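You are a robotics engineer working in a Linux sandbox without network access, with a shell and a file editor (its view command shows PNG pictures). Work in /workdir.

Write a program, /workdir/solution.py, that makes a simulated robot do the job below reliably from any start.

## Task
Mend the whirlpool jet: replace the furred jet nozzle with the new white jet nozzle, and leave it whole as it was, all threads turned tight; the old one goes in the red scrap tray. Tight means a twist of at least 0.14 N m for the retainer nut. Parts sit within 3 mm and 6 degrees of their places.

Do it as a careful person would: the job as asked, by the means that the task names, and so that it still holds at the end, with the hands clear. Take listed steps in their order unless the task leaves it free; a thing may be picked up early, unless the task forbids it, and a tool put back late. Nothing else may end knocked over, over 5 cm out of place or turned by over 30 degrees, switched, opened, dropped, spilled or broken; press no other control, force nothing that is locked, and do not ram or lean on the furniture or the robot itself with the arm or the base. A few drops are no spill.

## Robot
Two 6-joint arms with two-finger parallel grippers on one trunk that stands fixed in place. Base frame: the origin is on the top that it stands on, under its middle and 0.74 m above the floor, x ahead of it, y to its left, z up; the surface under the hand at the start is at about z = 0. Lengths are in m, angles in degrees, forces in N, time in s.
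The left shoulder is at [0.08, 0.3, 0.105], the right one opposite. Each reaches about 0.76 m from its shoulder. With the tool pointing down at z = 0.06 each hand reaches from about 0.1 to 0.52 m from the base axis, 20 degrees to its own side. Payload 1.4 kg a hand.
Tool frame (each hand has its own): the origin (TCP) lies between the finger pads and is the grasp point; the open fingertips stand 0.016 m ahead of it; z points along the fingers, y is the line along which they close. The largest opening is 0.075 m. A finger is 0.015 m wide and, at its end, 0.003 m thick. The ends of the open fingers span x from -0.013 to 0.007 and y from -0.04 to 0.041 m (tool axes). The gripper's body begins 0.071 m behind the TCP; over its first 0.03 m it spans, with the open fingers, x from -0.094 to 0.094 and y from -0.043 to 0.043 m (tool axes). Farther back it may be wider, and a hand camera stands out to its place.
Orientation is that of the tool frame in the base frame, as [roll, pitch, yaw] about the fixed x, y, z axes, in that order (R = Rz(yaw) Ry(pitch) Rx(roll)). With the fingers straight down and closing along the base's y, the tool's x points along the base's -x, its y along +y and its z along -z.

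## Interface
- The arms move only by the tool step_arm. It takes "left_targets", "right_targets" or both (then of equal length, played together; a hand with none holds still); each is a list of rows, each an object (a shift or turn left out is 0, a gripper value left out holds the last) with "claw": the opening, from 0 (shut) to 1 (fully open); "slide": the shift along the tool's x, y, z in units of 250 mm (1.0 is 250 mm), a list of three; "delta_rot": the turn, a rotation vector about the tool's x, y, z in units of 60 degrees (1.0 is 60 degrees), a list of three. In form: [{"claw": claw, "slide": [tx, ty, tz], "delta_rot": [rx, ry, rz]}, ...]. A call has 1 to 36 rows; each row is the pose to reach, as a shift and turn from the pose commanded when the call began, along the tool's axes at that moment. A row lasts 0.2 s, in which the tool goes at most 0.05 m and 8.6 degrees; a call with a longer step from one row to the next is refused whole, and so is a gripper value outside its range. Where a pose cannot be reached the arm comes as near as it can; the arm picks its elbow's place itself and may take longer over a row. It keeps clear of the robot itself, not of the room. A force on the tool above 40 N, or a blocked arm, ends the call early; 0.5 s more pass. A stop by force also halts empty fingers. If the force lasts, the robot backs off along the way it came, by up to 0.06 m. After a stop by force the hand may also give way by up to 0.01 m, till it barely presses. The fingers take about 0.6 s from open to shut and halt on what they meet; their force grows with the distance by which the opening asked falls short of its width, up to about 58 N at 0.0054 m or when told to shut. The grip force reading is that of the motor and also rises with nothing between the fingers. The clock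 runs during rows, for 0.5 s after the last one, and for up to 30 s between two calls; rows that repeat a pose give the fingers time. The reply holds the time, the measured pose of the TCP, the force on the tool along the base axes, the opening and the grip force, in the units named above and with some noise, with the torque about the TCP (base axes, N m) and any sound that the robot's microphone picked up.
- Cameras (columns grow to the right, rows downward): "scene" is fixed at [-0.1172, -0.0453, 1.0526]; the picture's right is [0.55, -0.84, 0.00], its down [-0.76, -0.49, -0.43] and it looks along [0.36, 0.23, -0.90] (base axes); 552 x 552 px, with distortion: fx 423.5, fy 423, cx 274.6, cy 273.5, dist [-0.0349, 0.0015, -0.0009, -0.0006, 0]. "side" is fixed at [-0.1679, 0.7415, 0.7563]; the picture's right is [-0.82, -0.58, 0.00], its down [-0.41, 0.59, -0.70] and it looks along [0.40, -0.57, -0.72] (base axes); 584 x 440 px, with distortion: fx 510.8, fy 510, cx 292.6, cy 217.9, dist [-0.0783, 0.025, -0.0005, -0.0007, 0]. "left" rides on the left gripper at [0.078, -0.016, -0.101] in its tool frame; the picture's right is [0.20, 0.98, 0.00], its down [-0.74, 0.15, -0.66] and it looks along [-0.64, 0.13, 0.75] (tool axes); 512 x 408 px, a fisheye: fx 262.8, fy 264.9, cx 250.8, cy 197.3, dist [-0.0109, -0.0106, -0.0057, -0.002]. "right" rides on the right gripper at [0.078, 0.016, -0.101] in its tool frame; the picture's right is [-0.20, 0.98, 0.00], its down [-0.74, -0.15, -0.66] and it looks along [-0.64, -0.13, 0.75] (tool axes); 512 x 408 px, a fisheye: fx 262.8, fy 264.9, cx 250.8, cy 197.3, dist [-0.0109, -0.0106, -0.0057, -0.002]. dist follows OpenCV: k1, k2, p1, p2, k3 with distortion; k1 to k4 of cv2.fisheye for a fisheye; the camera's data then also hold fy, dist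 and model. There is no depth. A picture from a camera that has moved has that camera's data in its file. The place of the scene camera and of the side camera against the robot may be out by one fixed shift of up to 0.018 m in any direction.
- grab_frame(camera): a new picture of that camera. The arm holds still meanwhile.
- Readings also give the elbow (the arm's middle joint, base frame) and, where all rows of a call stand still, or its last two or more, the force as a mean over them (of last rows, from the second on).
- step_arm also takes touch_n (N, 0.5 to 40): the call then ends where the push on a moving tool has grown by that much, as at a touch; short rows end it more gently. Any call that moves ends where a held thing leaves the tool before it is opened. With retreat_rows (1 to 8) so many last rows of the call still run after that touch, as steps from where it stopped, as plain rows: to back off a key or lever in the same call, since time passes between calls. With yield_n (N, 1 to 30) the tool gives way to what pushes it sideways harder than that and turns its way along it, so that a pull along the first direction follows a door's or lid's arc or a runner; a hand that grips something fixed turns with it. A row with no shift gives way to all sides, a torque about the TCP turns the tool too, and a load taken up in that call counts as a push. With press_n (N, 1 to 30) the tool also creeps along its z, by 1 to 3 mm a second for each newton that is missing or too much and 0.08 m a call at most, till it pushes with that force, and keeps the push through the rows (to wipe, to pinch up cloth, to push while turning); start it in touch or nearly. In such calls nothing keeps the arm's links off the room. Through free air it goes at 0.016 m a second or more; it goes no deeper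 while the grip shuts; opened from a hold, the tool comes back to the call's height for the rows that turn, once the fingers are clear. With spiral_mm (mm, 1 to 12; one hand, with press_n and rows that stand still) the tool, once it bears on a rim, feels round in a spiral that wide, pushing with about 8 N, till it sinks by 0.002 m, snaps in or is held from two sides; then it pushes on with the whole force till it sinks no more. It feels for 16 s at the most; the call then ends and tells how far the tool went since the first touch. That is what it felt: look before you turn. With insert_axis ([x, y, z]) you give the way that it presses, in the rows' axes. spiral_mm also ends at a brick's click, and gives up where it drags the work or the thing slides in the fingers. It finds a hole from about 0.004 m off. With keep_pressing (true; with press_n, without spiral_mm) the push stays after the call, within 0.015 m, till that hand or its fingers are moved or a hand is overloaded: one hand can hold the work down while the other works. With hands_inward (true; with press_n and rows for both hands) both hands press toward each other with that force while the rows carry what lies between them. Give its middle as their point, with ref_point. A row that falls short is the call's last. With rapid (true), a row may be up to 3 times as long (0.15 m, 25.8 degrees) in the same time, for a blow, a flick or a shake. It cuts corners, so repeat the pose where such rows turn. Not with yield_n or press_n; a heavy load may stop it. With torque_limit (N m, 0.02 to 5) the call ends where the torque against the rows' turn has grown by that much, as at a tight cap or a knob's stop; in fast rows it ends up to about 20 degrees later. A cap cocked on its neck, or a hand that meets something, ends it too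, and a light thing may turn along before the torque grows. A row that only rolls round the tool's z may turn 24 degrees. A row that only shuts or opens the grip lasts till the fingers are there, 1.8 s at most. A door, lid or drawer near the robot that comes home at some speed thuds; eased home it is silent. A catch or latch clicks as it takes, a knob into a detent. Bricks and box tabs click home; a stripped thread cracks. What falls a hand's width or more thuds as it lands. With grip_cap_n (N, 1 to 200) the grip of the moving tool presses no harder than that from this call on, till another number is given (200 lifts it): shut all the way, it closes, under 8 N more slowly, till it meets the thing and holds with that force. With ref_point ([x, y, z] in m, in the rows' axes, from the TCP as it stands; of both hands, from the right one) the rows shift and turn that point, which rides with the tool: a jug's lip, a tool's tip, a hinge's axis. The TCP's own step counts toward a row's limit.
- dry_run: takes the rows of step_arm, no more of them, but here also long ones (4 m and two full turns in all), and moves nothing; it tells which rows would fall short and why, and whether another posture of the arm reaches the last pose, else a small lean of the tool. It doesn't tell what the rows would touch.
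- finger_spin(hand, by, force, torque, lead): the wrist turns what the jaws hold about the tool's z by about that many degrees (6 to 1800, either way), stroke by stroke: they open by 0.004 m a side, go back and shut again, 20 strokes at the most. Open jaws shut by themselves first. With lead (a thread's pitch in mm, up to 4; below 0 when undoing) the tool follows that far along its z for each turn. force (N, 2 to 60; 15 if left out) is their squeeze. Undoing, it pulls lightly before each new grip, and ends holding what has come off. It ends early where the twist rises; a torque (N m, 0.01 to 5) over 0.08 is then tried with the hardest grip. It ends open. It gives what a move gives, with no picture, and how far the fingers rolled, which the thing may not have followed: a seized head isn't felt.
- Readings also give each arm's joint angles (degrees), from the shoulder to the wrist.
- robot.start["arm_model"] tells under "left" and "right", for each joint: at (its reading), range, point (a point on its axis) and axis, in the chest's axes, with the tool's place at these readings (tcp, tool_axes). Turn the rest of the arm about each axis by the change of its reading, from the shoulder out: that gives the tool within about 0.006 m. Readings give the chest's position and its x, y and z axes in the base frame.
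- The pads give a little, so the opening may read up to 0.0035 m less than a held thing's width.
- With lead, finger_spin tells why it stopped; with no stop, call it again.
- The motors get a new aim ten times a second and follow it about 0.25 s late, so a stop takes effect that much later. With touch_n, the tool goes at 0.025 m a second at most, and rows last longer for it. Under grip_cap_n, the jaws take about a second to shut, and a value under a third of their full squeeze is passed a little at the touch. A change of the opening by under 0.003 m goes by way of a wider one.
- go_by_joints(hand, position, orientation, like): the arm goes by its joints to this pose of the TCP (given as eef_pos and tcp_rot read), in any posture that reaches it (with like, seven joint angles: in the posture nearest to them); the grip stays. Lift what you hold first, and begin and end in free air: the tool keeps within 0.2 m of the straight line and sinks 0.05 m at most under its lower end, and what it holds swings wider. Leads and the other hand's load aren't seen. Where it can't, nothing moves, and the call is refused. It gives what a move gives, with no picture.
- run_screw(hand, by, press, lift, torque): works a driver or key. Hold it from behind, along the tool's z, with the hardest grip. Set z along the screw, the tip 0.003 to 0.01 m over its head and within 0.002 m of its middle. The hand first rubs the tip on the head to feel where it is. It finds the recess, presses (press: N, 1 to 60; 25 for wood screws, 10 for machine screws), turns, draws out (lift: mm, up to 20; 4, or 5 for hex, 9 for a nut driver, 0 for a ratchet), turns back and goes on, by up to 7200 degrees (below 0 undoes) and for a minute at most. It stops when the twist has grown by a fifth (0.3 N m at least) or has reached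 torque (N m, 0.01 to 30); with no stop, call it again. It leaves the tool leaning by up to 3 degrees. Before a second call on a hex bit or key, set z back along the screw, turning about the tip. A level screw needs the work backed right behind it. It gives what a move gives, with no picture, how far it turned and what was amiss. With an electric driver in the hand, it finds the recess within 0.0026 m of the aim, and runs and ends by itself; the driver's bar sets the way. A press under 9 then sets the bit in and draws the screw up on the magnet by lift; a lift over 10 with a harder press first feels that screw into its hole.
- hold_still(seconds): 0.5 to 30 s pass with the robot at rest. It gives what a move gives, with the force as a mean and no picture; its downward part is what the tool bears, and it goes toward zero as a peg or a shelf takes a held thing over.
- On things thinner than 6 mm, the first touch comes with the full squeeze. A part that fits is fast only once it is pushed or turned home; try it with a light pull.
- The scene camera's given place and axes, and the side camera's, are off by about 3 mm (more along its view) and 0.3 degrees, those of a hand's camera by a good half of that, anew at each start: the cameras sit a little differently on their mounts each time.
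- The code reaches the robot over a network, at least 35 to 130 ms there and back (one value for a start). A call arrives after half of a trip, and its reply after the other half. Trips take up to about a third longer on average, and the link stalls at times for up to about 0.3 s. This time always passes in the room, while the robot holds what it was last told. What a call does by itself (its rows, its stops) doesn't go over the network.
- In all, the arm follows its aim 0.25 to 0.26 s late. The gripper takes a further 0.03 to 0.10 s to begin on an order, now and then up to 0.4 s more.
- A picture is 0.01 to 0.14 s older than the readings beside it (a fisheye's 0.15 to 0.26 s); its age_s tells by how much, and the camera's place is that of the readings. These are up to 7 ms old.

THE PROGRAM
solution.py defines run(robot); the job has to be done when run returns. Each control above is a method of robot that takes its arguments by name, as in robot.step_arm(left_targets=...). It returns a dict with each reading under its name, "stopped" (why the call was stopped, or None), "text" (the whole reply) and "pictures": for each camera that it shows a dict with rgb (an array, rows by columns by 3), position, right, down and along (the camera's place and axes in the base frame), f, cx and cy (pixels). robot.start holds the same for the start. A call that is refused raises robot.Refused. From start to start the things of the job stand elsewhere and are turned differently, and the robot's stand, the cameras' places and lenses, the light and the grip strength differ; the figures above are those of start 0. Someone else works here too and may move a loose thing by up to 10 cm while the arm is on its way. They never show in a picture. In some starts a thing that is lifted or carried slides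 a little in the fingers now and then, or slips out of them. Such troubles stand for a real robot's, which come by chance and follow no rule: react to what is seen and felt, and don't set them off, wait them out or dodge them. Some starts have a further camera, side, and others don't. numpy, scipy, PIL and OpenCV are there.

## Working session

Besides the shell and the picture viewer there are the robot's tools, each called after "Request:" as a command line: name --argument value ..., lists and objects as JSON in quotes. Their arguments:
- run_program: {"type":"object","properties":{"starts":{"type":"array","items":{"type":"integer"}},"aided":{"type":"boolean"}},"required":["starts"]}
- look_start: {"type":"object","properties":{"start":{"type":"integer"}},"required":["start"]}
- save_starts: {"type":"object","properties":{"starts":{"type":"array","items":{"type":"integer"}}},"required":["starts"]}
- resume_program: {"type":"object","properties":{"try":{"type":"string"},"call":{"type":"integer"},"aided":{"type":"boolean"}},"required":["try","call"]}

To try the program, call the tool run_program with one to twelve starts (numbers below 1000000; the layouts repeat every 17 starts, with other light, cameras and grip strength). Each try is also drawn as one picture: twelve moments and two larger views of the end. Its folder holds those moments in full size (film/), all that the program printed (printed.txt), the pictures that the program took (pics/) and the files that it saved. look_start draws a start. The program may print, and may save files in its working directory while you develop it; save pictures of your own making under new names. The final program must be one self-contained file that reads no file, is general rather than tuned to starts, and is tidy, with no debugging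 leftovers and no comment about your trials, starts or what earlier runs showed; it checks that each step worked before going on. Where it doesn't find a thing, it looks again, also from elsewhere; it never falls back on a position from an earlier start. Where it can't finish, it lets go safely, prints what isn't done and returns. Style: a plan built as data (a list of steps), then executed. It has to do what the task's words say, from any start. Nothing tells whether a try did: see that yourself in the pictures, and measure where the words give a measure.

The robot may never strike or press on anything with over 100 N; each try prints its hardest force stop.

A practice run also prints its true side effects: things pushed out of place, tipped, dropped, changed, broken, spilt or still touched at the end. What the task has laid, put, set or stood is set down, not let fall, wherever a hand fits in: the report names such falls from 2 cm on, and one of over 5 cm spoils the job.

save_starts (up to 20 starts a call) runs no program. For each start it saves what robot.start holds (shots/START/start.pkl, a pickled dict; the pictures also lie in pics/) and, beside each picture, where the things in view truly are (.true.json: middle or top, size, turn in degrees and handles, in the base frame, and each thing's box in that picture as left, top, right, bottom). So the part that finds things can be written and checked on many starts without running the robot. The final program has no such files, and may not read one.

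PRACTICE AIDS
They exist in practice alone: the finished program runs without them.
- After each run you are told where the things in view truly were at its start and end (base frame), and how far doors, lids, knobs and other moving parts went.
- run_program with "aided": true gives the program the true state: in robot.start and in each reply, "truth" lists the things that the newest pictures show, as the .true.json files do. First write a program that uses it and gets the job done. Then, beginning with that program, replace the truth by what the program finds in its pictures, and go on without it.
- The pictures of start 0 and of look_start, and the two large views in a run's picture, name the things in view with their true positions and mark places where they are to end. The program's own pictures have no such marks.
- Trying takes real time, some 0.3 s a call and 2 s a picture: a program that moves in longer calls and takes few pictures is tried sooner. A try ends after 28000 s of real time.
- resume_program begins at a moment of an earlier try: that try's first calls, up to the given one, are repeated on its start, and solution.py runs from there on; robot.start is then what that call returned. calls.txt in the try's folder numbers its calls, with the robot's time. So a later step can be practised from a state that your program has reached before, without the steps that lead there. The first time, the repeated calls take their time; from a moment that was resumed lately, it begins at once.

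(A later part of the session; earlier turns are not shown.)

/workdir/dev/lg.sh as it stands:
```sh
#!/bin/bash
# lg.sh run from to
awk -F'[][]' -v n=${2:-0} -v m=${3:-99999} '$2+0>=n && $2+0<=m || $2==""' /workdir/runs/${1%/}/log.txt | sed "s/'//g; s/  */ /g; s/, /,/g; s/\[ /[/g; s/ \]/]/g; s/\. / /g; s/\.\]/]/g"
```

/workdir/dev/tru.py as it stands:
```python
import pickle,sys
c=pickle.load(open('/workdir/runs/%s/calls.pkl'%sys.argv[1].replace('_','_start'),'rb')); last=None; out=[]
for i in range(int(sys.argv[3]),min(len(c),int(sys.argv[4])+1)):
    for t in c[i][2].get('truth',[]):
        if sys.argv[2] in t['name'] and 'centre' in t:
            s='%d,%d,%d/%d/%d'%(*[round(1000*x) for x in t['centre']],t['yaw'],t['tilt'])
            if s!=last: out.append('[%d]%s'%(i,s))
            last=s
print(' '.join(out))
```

Request:
run_program --starts '[62,64,68,69,72,73,74,75]' --aided true

```text
start 62: the program ran to its end; ended at 657 s after 505 calls; force stops 0; side effects: none; picture: runs/037_start62/film.png
truly, at the start (base frame, m): white jet nozzle middle [0.165, 0.381, 0.018], turned -139.0 degrees; retainer nut middle [0.28, 0.337, 0.074], turned -90.0 degrees; chrome trim ring middle [0.28, 0.337, 0.073], turned -90.0 degrees; furred jet nozzle middle [0.28, 0.337, 0.083], turned -90.0 degrees; jet scrap top [0.2, 0.5, 0.004], turned -79.0 degrees; drain cover middle [0.41, -0.283, 0.004], turned -90.0 degrees; jet leaflet middle [0.582, 0.311, 0.133], turned -86.0 degrees; drain leaflet middle [0.594, -0.193, 0.133], turned -90.0 degrees; spacer block middle [0.195, -0.153, 0.007], turned 0.0 degrees; blue mosaic tile middle [0.358, 0.047, 0.006], turned -86.0 degrees; blue mosaic tile middle [0.438, 0.047, 0.006], turned -92.0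 degrees; green mosaic tile middle [0.438, -0.038, 0.006], turned -88.0 degrees; white mosaic tile middle [0.358, -0.038, 0.006], turned -87.0 degrees; white mosaic tile middle [0.278, 0.047, 0.006], turned -93.0 degrees; red scrap tray middle [0.2, 0.5, 0.013], turned -79.0 degrees; green mosaic tile middle [0.278, -0.038, 0.006], turned -95.0 degrees
truly, at the end (base frame, m): white jet nozzle middle [0.28, 0.337, 0.083], turned 162.0 degrees; retainer nut middle [0.28, 0.337, 0.074], turned -64.0 degrees; chrome trim ring middle [0.28, 0.337, 0.073], turned -90.0 degrees; furred jet nozzle middle [0.183, 0.494, 0.022], turned -153.0 degrees; jet scrap top [0.2, 0.5, 0.004], turned -79.0 degrees; drain cover middle [0.41, -0.283, 0.004], turned -90.0 degrees; drain leaflet middle [0.594, -0.193, 0.133], turned -90.0 degrees; red scrap tray middle [0.2, 0.5, 0.013], turned -79.0 degrees; spacer block middle [0.195, -0.153, 0.007], turned 0.0 degrees; green mosaic tile middle [0.438, -0.038, 0.006], turned -88.0 degrees; white mosaic tile middle [0.358, -0.038, 0.006], turned -87.0 degrees; jet leaflet middle [0.582, 0.311, 0.133], turned -86.0 degrees; green mosaic tile middle [0.278, -0.038, 0.006], turned -95.0 degrees; white mosaic tile middle [0.278, 0.047, 0.006], turned -93.0 degrees; hair basket middle [0.2, 0.047, 0.023], turned -90.0 degrees; spacer block middle [0.195, -0.053, 0.007], turned 0.0 degrees

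start 64: the program ran to its end; ended at 669 s after 518 calls; force stops 0; side effects: none; picture: runs/037_start64/film.png
truly, at the start (base frame, m): white jet nozzle middle [0.145, 0.164, 0.018], turned -60.0 degrees; retainer nut middle [0.23, 0.287, 0.074], turned -90.0 degrees; chrome trim ring middle [0.23, 0.287, 0.073], turned -90.0 degrees; furred jet nozzle middle [0.23, 0.287, 0.083], turned -90.0 degrees; jet scrap top [0.171, 0.446, 0.004], turned -97.0 degrees; drain cover middle [0.36, -0.333, 0.004], turned -90.0 degrees; drain leaflet middle [0.544, -0.243, 0.133], turned -90.0 degrees; jet leaflet middle [0.468, 0.277, 0.133], turned -92.0 degrees; red scrap tray middle [0.171, 0.446, 0.013], turned -97.0 degrees; green mosaic tile middle [0.388, -0.088, 0.006], turned -88.0 degrees; white mosaic tile middle [0.308, -0.088, 0.006], turned -87.0 degrees; green mosaic tile middle [0.228, -0.088, 0.006], turned -95.0 degrees; spacer block middle [0.145, -0.203, 0.007], turned 0.0 degrees; blue mosaic tile middle [0.388, -0.003, 0.006], turned -92.0 degrees; blue mosaic tile middle [0.308, -0.003, 0.006], turned -86.0 degrees; white mosaic tile middle [0.228, -0.003, 0.006], turned -93.0 degrees
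truly, at the end (base frame, m): white jet nozzle middle [0.231, 0.287, 0.083], turned -16.0 degrees; retainer nut middle [0.23, 0.287, 0.074], turned -120.0 degrees; chrome trim ring middle [0.23, 0.287, 0.073], turned -90.0 degrees; furred jet nozzle middle [0.192, 0.441, 0.022], turned -128.0 degrees; jet scrap top [0.171, 0.446, 0.004], turned -97.0 degrees; drain cover middle [0.36, -0.333, 0.004], turned -90.0 degrees; drain leaflet middle [0.544, -0.243, 0.133], turned -90.0 degrees; red scrap tray middle [0.171, 0.446, 0.013], turned -97.0 degrees; jet leaflet middle [0.468, 0.277, 0.133], turned -92.0 degrees; green mosaic tile middle [0.388, -0.088, 0.006], turned -88.0 degrees; white mosaic tile middle [0.308, -0.088, 0.006], turned -87.0 degrees; green mosaic tile middle [0.228, -0.088, 0.006], turned -95.0 degrees; spacer block middle [0.145, -0.203, 0.007], turned 0.0 degrees; blue mosaic tile middle [0.388, -0.003, 0.006], turned -92.0 degrees; blue mosaic tile middle [0.308, -0.003, 0.006], turned -86.0 degrees; white mosaic tile middle [0.228, -0.003, 0.006], turned -93.0 degrees

start 68: the program ran to its end; ended at 1018 s after 1024 calls; force stops 1, the hardest at 40 N; side effects: none; picture: runs/037_start68/film.png
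truly, at the start (base frame, m): white jet nozzle middle [0.115, 0.183, 0.018], turned -78.0 degrees; chrome trim ring middle [0.23, 0.287, 0.073], turned -90.0 degrees; furred jet nozzle middle [0.23, 0.287, 0.083], turned -90.0 degrees; jet scrap top [0.152, 0.442, 0.004], turned -107.0 degrees; jet leaflet middle [0.507, 0.282, 0.133], turned -98.0 degrees; drain cover middle [0.36, -0.333, 0.004], turned -90.0 degrees; drain leaflet middle [0.544, -0.243, 0.133], turned -90.0 degrees; green mosaic tile middle [0.388, -0.088, 0.006], turned -88.0 degrees; white mosaic tile middle [0.308, -0.088, 0.006], turned -87.0 degrees; green mosaic tile middle [0.228, -0.088, 0.006], turned -95.0 degrees; spacer block middle [0.145, -0.203, 0.007], turned 0.0 degrees; red scrap tray middle [0.152, 0.442, 0.013], turned -107.0 degrees; blue mosaic tile middle [0.388, -0.003, 0.006], turned -92.0 degrees; blue mosaic tile middle [0.308, -0.003, 0.006], turned -86.0 degrees; spacer block middle [0.145, -0.103, 0.007], turned 0.0 degrees; white mosaic tile middle [0.228, -0.003, 0.006], turned -93.0 degrees
truly, at the end (base frame, m): white jet nozzle middle [0.057, 0.161, 0.018], turned -82.0 degrees; chrome trim ring middle [0.23, 0.287, 0.073], turned -90.0 degrees; furred jet nozzle middle [0.23, 0.287, 0.083], turned -90.0 degrees; jet scrap top [0.152, 0.442, 0.004], turned -107.0 degrees; drain cover middle [0.36, -0.333, 0.004], turned -90.0 degrees; drain leaflet middle [0.544, -0.243, 0.133], turned -90.0 degrees; spacer block middle [0.145, -0.103, 0.007], turned 0.0 degrees; spacer block middle [0.145, -0.203, 0.007], turned 0.0 degrees; hair basket middle [0.15, -0.003, 0.023], turned -90.0 degrees; green mosaic tile middle [0.228, -0.088, 0.006], turned -95.0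 degrees; green mosaic tile middle [0.388, -0.088, 0.006], turned -88.0 degrees; white mosaic tile middle [0.228, -0.003, 0.006], turned -93.0 degrees; white mosaic tile middle [0.308, -0.088, 0.006], turned -87.0 degrees; blue mosaic tile middle [0.308, -0.003, 0.006], turned -86.0 degrees; blue mosaic tile middle [0.388, -0.003, 0.006], turned -92.0 degrees

start 69: the program ran to its end; ended at 633 s after 475 calls; force stops 0; side effects: none; picture: runs/037_start69/film.png
truly, at the start (base frame, m): white jet nozzle middle [0.346, 0.023, 0.018], turned 143.0 degrees; retainer nut middle [0.28, 0.137, 0.074], turned -90.0 degrees; chrome trim ring middle [0.28, 0.137, 0.073], turned -90.0 degrees; furred jet nozzle middle [0.28, 0.137, 0.083], turned -90.0 degrees; jet scrap top [0.137, 0.053, 0.004], turned -43.0 degrees; green mosaic tile middle [0.438, -0.238, 0.006], turned -88.0 degrees; white mosaic tile middle [0.358, -0.238, 0.006], turned -87.0 degrees; green mosaic tile middle [0.278, -0.238, 0.006], turned -95.0 degrees; blue mosaic tile middle [0.438, -0.153, 0.006], turned -92.0 degrees; blue mosaic tile middle [0.358, -0.153, 0.006], turned -86.0 degrees; drain leaflet middle [0.594, -0.393, 0.133], turned -90.0 degrees; white mosaic tile middle [0.278, -0.153, 0.006], turned -93.0 degrees; jet leaflet middle [0.537, 0.116, 0.133], turned -99.0 degrees; drain cover middle [0.41, -0.483, 0.004], turned -90.0 degrees; spacer block middle [0.195, -0.253, 0.007], turned 0.0 degrees; spacer block middle [0.195, -0.353, 0.007], turned 0.0 degrees
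truly, at the end (base frame, m): white jet nozzle middle [0.28, 0.137, 0.083], turned 151.0 degrees; retainer nut middle [0.28, 0.137, 0.074], turned -25.0 degrees; chrome trim ring middle [0.28, 0.137, 0.073], turned -90.0 degrees; furred jet nozzle middle [0.139, 0.058, 0.022], turned -125.0 degrees; jet scrap top [0.137, 0.054, 0.004], turned -43.0 degrees; green mosaic tile middle [0.438, -0.238, 0.006], turned -88.0 degrees; white mosaic tile middle [0.358, -0.238, 0.006], turned -87.0 degrees; green mosaic tile middle [0.278, -0.238, 0.006], turned -95.0 degrees; blue mosaic tile middle [0.438, -0.153, 0.006], turned -92.0 degrees; blue mosaic tile middle [0.358, -0.153, 0.006], turned -86.0 degrees; drain leaflet middle [0.594, -0.393, 0.133], turned -90.0 degrees; white mosaic tile middle [0.278, -0.153, 0.006], turned -93.0 degrees; red scrap tray middle [0.137, 0.054, 0.013], turned -43.0 degrees; drain cover middle [0.41, -0.483, 0.004], turned -90.0 degrees; spacer block middle [0.195, -0.253, 0.007], turned 0.0 degrees; spacer block middle [0.195, -0.353, 0.007], turned 0.0 degrees

start 72: the program ran to its end; ended at 658 s after 540 calls; force stops 0; side effects: none; picture: runs/037_start72/film.png
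truly, at the start (base frame, m): white jet nozzle middle [0.386, 0.008, 0.018], turned 63.0 degrees; retainer nut middle [0.28, 0.137, 0.074], turned -90.0 degrees; chrome trim ring middle [0.28, 0.137, 0.073], turned -90.0 degrees; furred jet nozzle middle [0.28, 0.137, 0.083], turned -90.0 degrees; jet scrap top [0.251, 0.296, 0.004], turned -102.0 degrees; green mosaic tile middle [0.438, -0.238, 0.006], turned -88.0 degrees; white mosaic tile middle [0.358, -0.238, 0.006], turned -87.0 degrees; green mosaic tile middle [0.278, -0.238, 0.006], turned -95.0 degrees; red scrap tray middle [0.251, 0.296, 0.013], turned -102.0 degrees; blue mosaic tile middle [0.438, -0.153, 0.006], turned -92.0 degrees; blue mosaic tile middle [0.358, -0.153, 0.006], turned -86.0 degrees; drain leaflet middle [0.594, -0.393, 0.133], turned -90.0 degrees; white mosaic tile middle [0.278, -0.153, 0.006], turned -93.0 degrees; drain cover middle [0.41, -0.483, 0.004], turned -90.0 degrees; spacer block middle [0.195, -0.253, 0.007], turned 0.0 degrees; spacer block middle [0.195, -0.353, 0.007], turned 0.0 degrees
truly, at the end (base frame, m): white jet nozzle middle [0.28, 0.137, 0.083], turned 68.0 degrees; retainer nut middle [0.28, 0.137, 0.074], turned -18.0 degrees; chrome trim ring middle [0.28, 0.137, 0.073], turned -86.0 degrees; furred jet nozzle middle [0.245, 0.297, 0.022], turned -55.0 degrees; jet scrap top [0.251, 0.296, 0.004], turned -102.0 degrees; green mosaic tile middle [0.438, -0.238, 0.006], turned -88.0 degrees; white mosaic tile middle [0.358, -0.238, 0.006], turned -87.0 degrees; green mosaic tile middle [0.278, -0.238, 0.006], turned -95.0 degrees; blue mosaic tile middle [0.438, -0.153, 0.006], turned -92.0 degrees; blue mosaic tile middle [0.358, -0.153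, 0.006], turned -86.0 degrees; drain leaflet middle [0.594, -0.393, 0.133], turned -90.0 degrees; white mosaic tile middle [0.278, -0.153, 0.006], turned -93.0 degrees; red scrap tray middle [0.251, 0.296, 0.013], turned -102.0 degrees; drain cover middle [0.41, -0.483, 0.004], turned -90.0 degrees; spacer block middle [0.195, -0.253, 0.007], turned 0.0 degrees; spacer block middle [0.195, -0.353, 0.007], turned 0.0 degrees

start 73: the program ran to its end; ended at 641 s after 489 calls; force stops 0; side effects: none; picture: runs/037_start73/film.png
truly, at the start (base frame, m): white jet nozzle middle [0.15, 0.395, 0.018], turned 64.0 degrees; chrome trim ring middle [0.23, 0.287, 0.073], turned -90.0 degrees; furred jet nozzle middle [0.23, 0.287, 0.083], turned -90.0 degrees; jet scrap top [0.274, 0.433, 0.004], turned -97.0 degrees; jet leaflet middle [0.504, 0.272, 0.133], turned -94.0 degrees; drain cover middle [0.36, -0.333, 0.004], turned -90.0 degrees; drain leaflet middle [0.544, -0.243, 0.133], turned -90.0 degrees; red scrap tray middle [0.274, 0.433, 0.013], turned -97.0 degrees; green mosaic tile middle [0.388, -0.088, 0.006], turned -88.0 degrees; white mosaic tile middle [0.308, -0.088, 0.006], turned -87.0 degrees; green mosaic tile middle [0.228, -0.088, 0.006], turned -95.0 degrees; spacer block middle [0.145, -0.203, 0.007], turned 0.0 degrees; blue mosaic tile middle [0.388, -0.003, 0.006], turned -92.0 degrees; blue mosaic tile middle [0.308, -0.003, 0.006], turned -86.0 degrees; spacer block middle [0.145, -0.103, 0.007], turned 0.0 degrees; white mosaic tile middle [0.228, -0.003, 0.006], turned -93.0 degrees
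truly, at the end (base frame, m): white jet nozzle middle [0.23, 0.287, 0.083], turned 63.0 degrees; retainer nut middle [0.23, 0.287, 0.074], turned -22.0 degrees; chrome trim ring middle [0.23, 0.287, 0.073], turned -89.0 degrees; furred jet nozzle middle [0.274, 0.435, 0.022], turned -92.0 degrees; jet scrap top [0.274, 0.433, 0.004], turned -97.0 degrees; drain cover middle [0.36, -0.333, 0.004], turned -90.0 degrees; drain leaflet middle [0.544, -0.243, 0.133], turned -90.0 degrees; red scrap tray middle [0.274, 0.433, 0.013], turned -97.0 degrees; green mosaic tile middle [0.388, -0.088, 0.006], turned -88.0 degrees; white mosaic tile middle [0.308, -0.088, 0.006], turned -87.0 degrees; jet leaflet middle [0.504, 0.272, 0.133], turned -94.0 degrees; green mosaic tile middle [0.228, -0.088, 0.006], turned -95.0 degrees; spacer block middle [0.145, -0.203, 0.007], turned 0.0 degrees; blue mosaic tile middle [0.388, -0.003, 0.006], turned -92.0 degrees; blue mosaic tile middle [0.308, -0.003, 0.006], turned -86.0 degrees; white mosaic tile middle [0.228, -0.003, 0.006], turned -93.0 degrees

start 74: the program ran to its end; ended at 675 s after 529 calls; force stops 0; side effects: none; picture: runs/037_start74/film.png
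truly, at the start (base frame, m): white jet nozzle middle [0.287, 0.216, 0.018], turned 140.0 degrees; retainer nut middle [0.28, 0.337, 0.074], turned -90.0 degrees; chrome trim ring middle [0.28, 0.337, 0.073], turned -90.0 degrees; furred jet nozzle middle [0.28, 0.337, 0.083], turned -90.0 degrees; jet scrap top [0.212, 0.489, 0.004], turned -95.0 degrees; drain cover middle [0.41, -0.283, 0.004], turned -90.0 degrees; jet leaflet middle [0.524, 0.312, 0.133], turned -93.0 degrees; drain leaflet middle [0.594, -0.193, 0.133], turned -90.0 degrees; spacer block middle [0.195, -0.153, 0.007], turned 0.0 degrees; blue mosaic tile middle [0.358, 0.047, 0.006], turned -86.0 degrees; blue mosaic tile middle [0.438, 0.047, 0.006], turned -92.0 degrees; white mosaic tile middle [0.358, -0.038, 0.006], turned -87.0 degrees; green mosaic tile middle [0.438, -0.038, 0.006], turned -88.0 degrees; red scrap tray middle [0.212, 0.489, 0.013], turned -95.0 degrees; white mosaic tile middle [0.278, 0.047, 0.006], turned -93.0 degrees; green mosaic tile middle [0.278, -0.038, 0.006], turned -95.0 degrees
truly, at the end (base frame, m): white jet nozzle middle [0.28, 0.337, 0.083], turned 173.0 degrees; retainer nut middle [0.28, 0.337, 0.074], turned -11.0 degrees; chrome trim ring middle [0.28, 0.337, 0.073], turned -93.0 degrees; furred jet nozzle middle [0.213, 0.491, 0.022], turned -147.0 degrees; jet scrap top [0.212, 0.489, 0.004], turned -95.0 degrees; drain cover middle [0.41, -0.283, 0.004], turned -90.0 degrees; drain leaflet middle [0.594, -0.193, 0.133], turned -90.0 degrees; red scrap tray middle [0.212, 0.489, 0.013], turned -95.0 degrees; jet leaflet middle [0.524, 0.312, 0.133], turned -93.0 degrees; spacer block middle [0.195, -0.153, 0.007], turned 0.0 degrees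; white mosaic tile middle [0.358, -0.038, 0.006], turned -87.0 degrees; green mosaic tile middle [0.438, -0.038, 0.006], turned -88.0 degrees; green mosaic tile middle [0.278, -0.038, 0.006], turned -95.0 degrees; white mosaic tile middle [0.278, 0.047, 0.006], turned -93.0 degrees; hair basket middle [0.2, 0.047, 0.023], turned -90.0 degrees; blue mosaic tile middle [0.358, 0.047, 0.006], turned -86.0 degrees

start 75: the program ran to its end; ended at 647 s after 520 calls; force stops 0; side effects: none; picture: runs/037_start75/film.png
truly, at the start (base frame, m): white jet nozzle middle [0.349, 0.127, 0.018], turned 0.0 degrees; retainer nut middle [0.28, 0.137, 0.074], turned -90.0 degrees; chrome trim ring middle [0.28, 0.137, 0.073], turned -90.0 degrees; furred jet nozzle middle [0.28, 0.137, 0.083], turned -90.0 degrees; jet scrap top [0.26, 0.284, 0.004], turned -94.0 degrees; red scrap tray middle [0.26, 0.284, 0.013], turned -94.0 degrees; white mosaic tile middle [0.358, -0.238, 0.006], turned -87.0 degrees; green mosaic tile middle [0.438, -0.238, 0.006], turned -88.0 degrees; green mosaic tile middle [0.278, -0.238, 0.006], turned -95.0 degrees; blue mosaic tile middle [0.358, -0.153, 0.006], turned -86.0 degrees; blue mosaic tile middle [0.438, -0.153, 0.006], turned -92.0 degrees; drain leaflet middle [0.594, -0.393, 0.133], turned -90.0 degrees; white mosaic tile middle [0.278, -0.153, 0.006], turned -93.0 degrees; drain cover middle [0.41, -0.483, 0.004], turned -90.0 degrees; spacer block middle [0.195, -0.253, 0.007], turned 0.0 degrees; spacer block middle [0.195, -0.353, 0.007], turned 0.0 degrees
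truly, at the end (base frame, m): white jet nozzle middle [0.28, 0.137, 0.083], turned -5.0 degrees; retainer nut middle [0.28, 0.137, 0.074], turned -18.0 degrees; chrome trim ring middle [0.28, 0.137, 0.073], turned -100.0 degrees; furred jet nozzle middle [0.26, 0.281, 0.022], turned -58.0 degrees; jet scrap top [0.26, 0.284, 0.004], turned -94.0 degrees; white mosaic tile middle [0.358, -0.238, 0.006], turned -87.0 degrees; green mosaic tile middle [0.438, -0.238, 0.006], turned -88.0 degrees; green mosaic tile middle [0.278, -0.238, 0.006], turned -95.0 degrees; blue mosaic tile middle [0.358, -0.153, 0.006], turned -86.0 degrees; blue mosaic tile middle [0.438, -0.153, 0.006], turned -92.0 degrees; red scrap tray middle [0.26, 0.284, 0.013], turned -94.0 degrees; drain leaflet middle [0.594, -0.393, 0.133], turned -90.0 degrees; white mosaic tile middle [0.278, -0.153, 0.006], turned -93.0 degrees; drain cover middle [0.41, -0.483, 0.004], turned -90.0 degrees; jet leaflet middle [0.506, 0.12, 0.133], turned -81.0 degrees; spacer block middle [0.195, -0.253, 0.007], turned 0.0 degrees
```

```bash
cd /workdir; python3 dev/ev.py 037 | cut -c1-210; python3 dev/tru.py 037_68 "white jet" 0 1030; dev/lg.sh 037_start68 70 150 | cut -c1-200
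```

```text
## 037_start62 calls 506 t657 lower -0 1 -2 -3 -0 -3 | N moved@328
## 037_start64 calls 519 t669 lower 1 2 1 -0 1 -3 | N moved@319
## 037_start68 calls 1025 t1018 lower  | W moved@102
     [319] find the white nozzle: the white nozzle was not found
     [549] find the white nozzle: the white nozzle was not found
     [785] find the white nozzle: the white nozzle was not found
     [858] ['stops so far: 1, the hardest at 40 N', 'stopped in row 7 (left hand): the force on the tool passed its limit at 40 N (the readings are from after th
     [1019] find the white nozzle: the white nozzle was not found
     [1024] not done: find the white nozzle; pull the trim ring off; put the trim ring aside; unscrew the retainer nut; put the retainer nut aside; take th
## 037_start69 calls 476 t633 lower 2 -1 0 -1 -0 -3 | 
## 037_start72 calls 541 t658 lower 1 1 -4 -2 -1 25 -3 | W tilt23@260
## 037_start73 calls 490 t641 lower 1 2 -1 -1 7 -0 -2 | 
## 037_start74 calls 530 t675 lower 1 -1 -1 -1 -0 -1 | 
## 037_start75 calls 521 t647 lower 0 1 -3 0 -1 -3 | 
[0]115,183,18/-78/0 [102]57,161,18/-82/0
[73] mv t71 n5 <[225 287.9 159.5] z[3.9 0.6] y-100> lag [-0.1 -0.2 -1.4 0.1 -0.1 -0.2] F [-0.1 -1.9 -3.1] Tz 0.09 w 74.9 
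[75] mv t75 n17 <[248.7 287.6 159.2] z[-0.4 -0.2] y175> lag [0.4 0.8 -1.4 -0.5 0.2 0.3] F [-4.4 1.8 -3.6] Tz -0.02 w 74.9 
[76] look W[115 183 18]/-78/0 N[230 287 74]/-90/0 R[230 287 73]/-90/0 F[230 287 83]/-90/0 T[152 442 13]/-107/0
[76] jet <[230.2 288.3 53.9] z[0.3 -1.3] y-2> held 
[79] mv t80 n17 <[230.3 286.4 158.2] z[2.6 -1] y91> lag [-0.2 -0.6 0.4 0.6 0.1 -1.1] F [3.8 0.5 3.1] Tz -0.06 w 74.9 
[81] mv t82 n5 <[228.8 287.8 147.1] z[-1.1 0.2] y92> lag [-0.4 0 0.4 -0.1 0 -0.8] F [-0.4 -1.1 2.7] Tz -0.06 w 74.9 
[82] look W[115 183 18]/-78/0 N[230 287 74]/-90/0 R[230 287 73]/-90/0 F[230 287 83]/-90/0 T[152 442 13]/-107/0
[82] jet <[231.2 288.1 53.9] z[0.6 -0.4] y-2> held 
[86] mv t85 n11 <[229.3 286.3 145.5] z[-0.3 -0.2] y138> lag [-0.3 0.4 -1.4 -0.2 0.2 -1.5] F [-4.7 -0.4 -3.5] Tz 0.10 w 74.9 
[88] mv t86 n5 <[231.7 288.1 128] z[-0.1 -0.2] y135> lag [-0.5 -1.1 0.3 0.2 -0 0.6] F [4 -2.6 2.7] Tz 0.08 w 74.9 
[89] look W[115 183 18]/-78/0 N[230 287 74]/-90/0 R[230 287 73]/-90/0 F[230 287 83]/-90/0 T[152 442 13]/-107/0
[89] jet <[230.9 288.4 54.2] z[0.6 -0.2] y-2> held 
[92] mv t91 n16 <[231.4 285.8 130.3] z[0.5 0] y-143> lag [-0.8 -0.6 -1.3 0.6 0 -1.1] F [-1.1 -1.7 -3.8] Tz 0.05 w 74.9 
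[93] look W[115 183 18]/-78/0 N[230 287 74]/-90/0 R[230 287 73]/-90/0 F[230 287 83]/-90/0 T[152 442 13]/-107/0
[93] jet <[229.2 288.8 53.7] z[0.9 -0.8] y-2> held 
[93] find_fingers () -> [-0.1 -1.5 0.1]
[93] find_fingers () -> [-0.2 -1.5 0.1]
[93] find_fingers () -> [-0.1 -1.5 0.1]
[93] find_fingers () -> [-0.1 -1.5 0]
[93] find_fingers () -> [-0 -1.5 -0.1]
[93] tray True <[156 452 18.2] z[0 0] y75>
[93] offsets [-0 -0.2 -0.3 -0 -0.7 2] jet <[230.4 288.7 56] z[0 0] y0> mount <[78.5 -14.8 -100.6] z[-36.8 7.7] y78> [11 3 0] wall 0.5341000000000001
[93] ===== find the scrap tray
[93] ===== find the white nozzle
[93] likely_places (white nozzle) -> ([115 185.1 0],[30 -162.4 0],[130 -142.4 0],[402.5 107.6 0])
[94] DRY left hand would fall short: row 7,8,9,10,11,12,13,14,15,16,17,18,19,20,21,2
[95] DRY left hand would fall short: row 9,10,11,12,13,14,15,16,17,18,19,20,21,22 (row
[96] plan_grip (white nozzle) -> (<[115 185.1 0] z[0 0] y-35>,<[0 0 40] z[0 0] y180>)
[100] mv t101 n11 <[140.2 185.5 132.9] z[0 -0.2] y174> lag [-0.3 0.5 -0.1 0.1 0.6 1] F [3.1 -1.1 2.6] Tz -0.06 w 74.9 
[102] mv t103 n6 <[142.8 184.4 79.9] z[-1 0.7] y174> lag [-0.5 -0.2 -0.3 0.2 0.1 0.8] F [0.1 -2.5 2] Tz 0.05 w 74.9 
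[103] look W[57 161 18]/-82/0 R[230 287 73]/-90/0 F[230 287 83]/-90/0 T[152 442 13]/-107/0
[103] fit_part (white nozzle) -> (<[55.9 186.3 2.1] z[0.2 0.1] y-0>,0.376)
[103] confirm (white nozzle) -> False
[104] DRY left hand would fall short: row 8,9,10,11,12,13,14,15,16,17,18,19,20,21,22 (
[105] DRY left hand would fall short: row 8,9,10,11,12,13,14,15,16,17,18,19,20,21,22 (
[106] plan_grip (white nozzle) -> (<[30 -162.4 0] z[0 0] y166>,<[0 0 40] z[0 0] y180>)
[110] mv t108 n5 <[143.7 184 88] z[-0.6 0.2] y173> lag [-0.1 -0.3 -0.7 -0 0 0.7] F [-0.5 -0.8 -3.6] Tz 0.07 w 74.9 
[113] mv t115 n29 <[19.4 -161.7 91.3] z[-0.3 -1.1] y-16> lag [-1.2 2.2 -2.3 1 0.1 0.7] F [1.2 5.7 -1.5] Tz -0.06 w 74.9 
[114] look W[57 161 18]/-82/0 R[230 287 73]/-90/0 F[230 287 83]/-90/0
[114] fit_part (white nozzle) -> (<[40.5 -171.7 0] z[0.1 -0.1] y0>,0.156)
[114] fit_part (white nozzle) -> (<[40.5 -171.7 0] z[0.1 -0.1] y0>,0.156)
[114] fit_part (white nozzle) -> (<[-67 -248.4 0] z[0 0] y0>,0)
[114] fit_part (white nozzle) -> (<[51.4 -191.2 0.3] z[0.3 -0.2] y0>,0.148)
[114] confirm (white nozzle) -> False
[115] DRY left hand would fall short: row 8,9,10,11,12,13,14,15,16,17,18,19,20,21,22 (
[116] DRY left hand would fall short: row 8,9,10,11,12,13,14,15,16,17,18,19,20,21,22 (
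[117] DRY left hand would fall short: row 9,10,11,12,13,14,15 (row 9: the arm would meet the o
[118] plan_grip (white nozzle) -> (<[130 -142.4 0] z[0 0] y-41>,<[0 0 40] z[0 0] y180>)
[123] mv t126 n27 <[128.9 -138.3 81.2] z[1.9 -7.4] y142> lag [-0.4 -1 -1.2 0 -0.2 -1.6] F [0.9 -6.6 0.5] Tz 0.04 w 74.9 
[125] mv t127 n5 <[130.6 -142.9 83.8] z[2.4 -9.3] y138> lag [0 -0.9 0.6 -0 -0.1 0.7] F [2.6 -11.1 2] Tz 0.04 w 74.9 
[126] look W[57 161 18]/-82/0 R[230 287 73]/-90/0 F[230 287 83]/-90/0
[126] fit_part (white nozzle) -> (<[140.6 -156.8 -0.7] z[-0.1 0.2] y0>,0.212)
[126] fit_part (white nozzle) -> (<[186.4 -158.9 -0.6] z[0.1 0.1] y-0>,0.249)
[126] fit_part (white nozzle) -> (<[199.8 -144 1.6] z[-0.1 -0.1] y-0>,0.337)
[126] fit_part (white nozzle) -> (<[205.8 -50.6 -2.3] z[0 -0.1] y0>,0.217)
[126] confirm (white nozzle) -> False
[130] mv t131 n6 <[131.9 -146.2 141.8] z[3.1 -11.9] y138> lag [-0.1 1.4 0.3 0.2 -0.1 -0.1] F [-1.7 9.7 -4.3] Tz -0.07 w 74.9 
[132] mv t136 n22 <[230 291.4 133.6] z[0.1 0.9] y134> lag [-0.5 -0.6 1.2 -1.1 -1.4 -0.1] F [3.7 -2 2.8] Tz -0.05 w 74.9 
[133] look W[57 161 18]/-82/0 N[230 287 74]/-90/0 R[230 287 73]/-90/0 F[230 287 83]/-90/0 T[152 442 13]/-107/0
[134] likely_places (white nozzle) -> ([30 -162.4 0],[457.5 -32.4 0])
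[135] plan_grip (white nozzle) -> (<[457.5 -32.4 0] z[0 0] y-30>,<[-4.1 0 39.1] z[23.3 0] y180>)
[139] mv t146 n5 <[233.1 291.9 143.9] z[1.1 1.3] y135> lag [-0.2 0.1 -0.6 0.5 -0.8 -0.3] F [-1.4 1.1 -4] Tz -0.05 w 74.9 
[141] mv t151 n20 <[460.5 -31.4 145] z[22.2 -17.2] y140> lag [0 0.2 0.4 -0.7 -1.8 0.5] F [-8.1 6.9 -4.7] Tz 0.04 w 74.9 
[143] mv t153 n7 <[458 -32 92] z[17 -14.4] y140> lag [-0.1 1.1 -0.3 -0.4 -0.6 0.1] F [-2.7 1.5 2.5] Tz 0.06 w 74.9 
[144] look W[57 161 18]/-82/0 R[230 287 73]/-90/0 F[230 287 83]/-90/0
[144] fit_part (white nozzle) -> (<[459 -47.6 -0.7] z[-0.2 0.1] y0>,0.183)
[144] fit_part (white nozzle) -> (<[461.9 -150.5 2.5] z[-0.1 -0] y-0>,0.305)
[144] fit_part (white nozzle) -> (<[508 -110.7 -1.8] z[0 -0.2] y0>,0.317)
[144] fit_part (white nozzle) -> (<[454.7 -120.4 -0.6] z[-0.1 -0] y-0>,0.232)
[144] confirm (white nozzle) -> False
[148] mv t156 n6 <[455.9 -30.7 116.1] z[19.3 -16] y140> lag [-0.2 -2.2 0.4 -0.8 -0.3 -0] F [9.1 -8.1 4.1] Tz -0.02 w 74.9 
[150] mv t160 n16 <[227.6 154.2 132.5] z[-0.3 0.4] y138> lag [0.5 0 0.3 -0.7 -0.2 0.2] F [4.1 -3.5 2.7] Tz 0.07 w 74.9 
```

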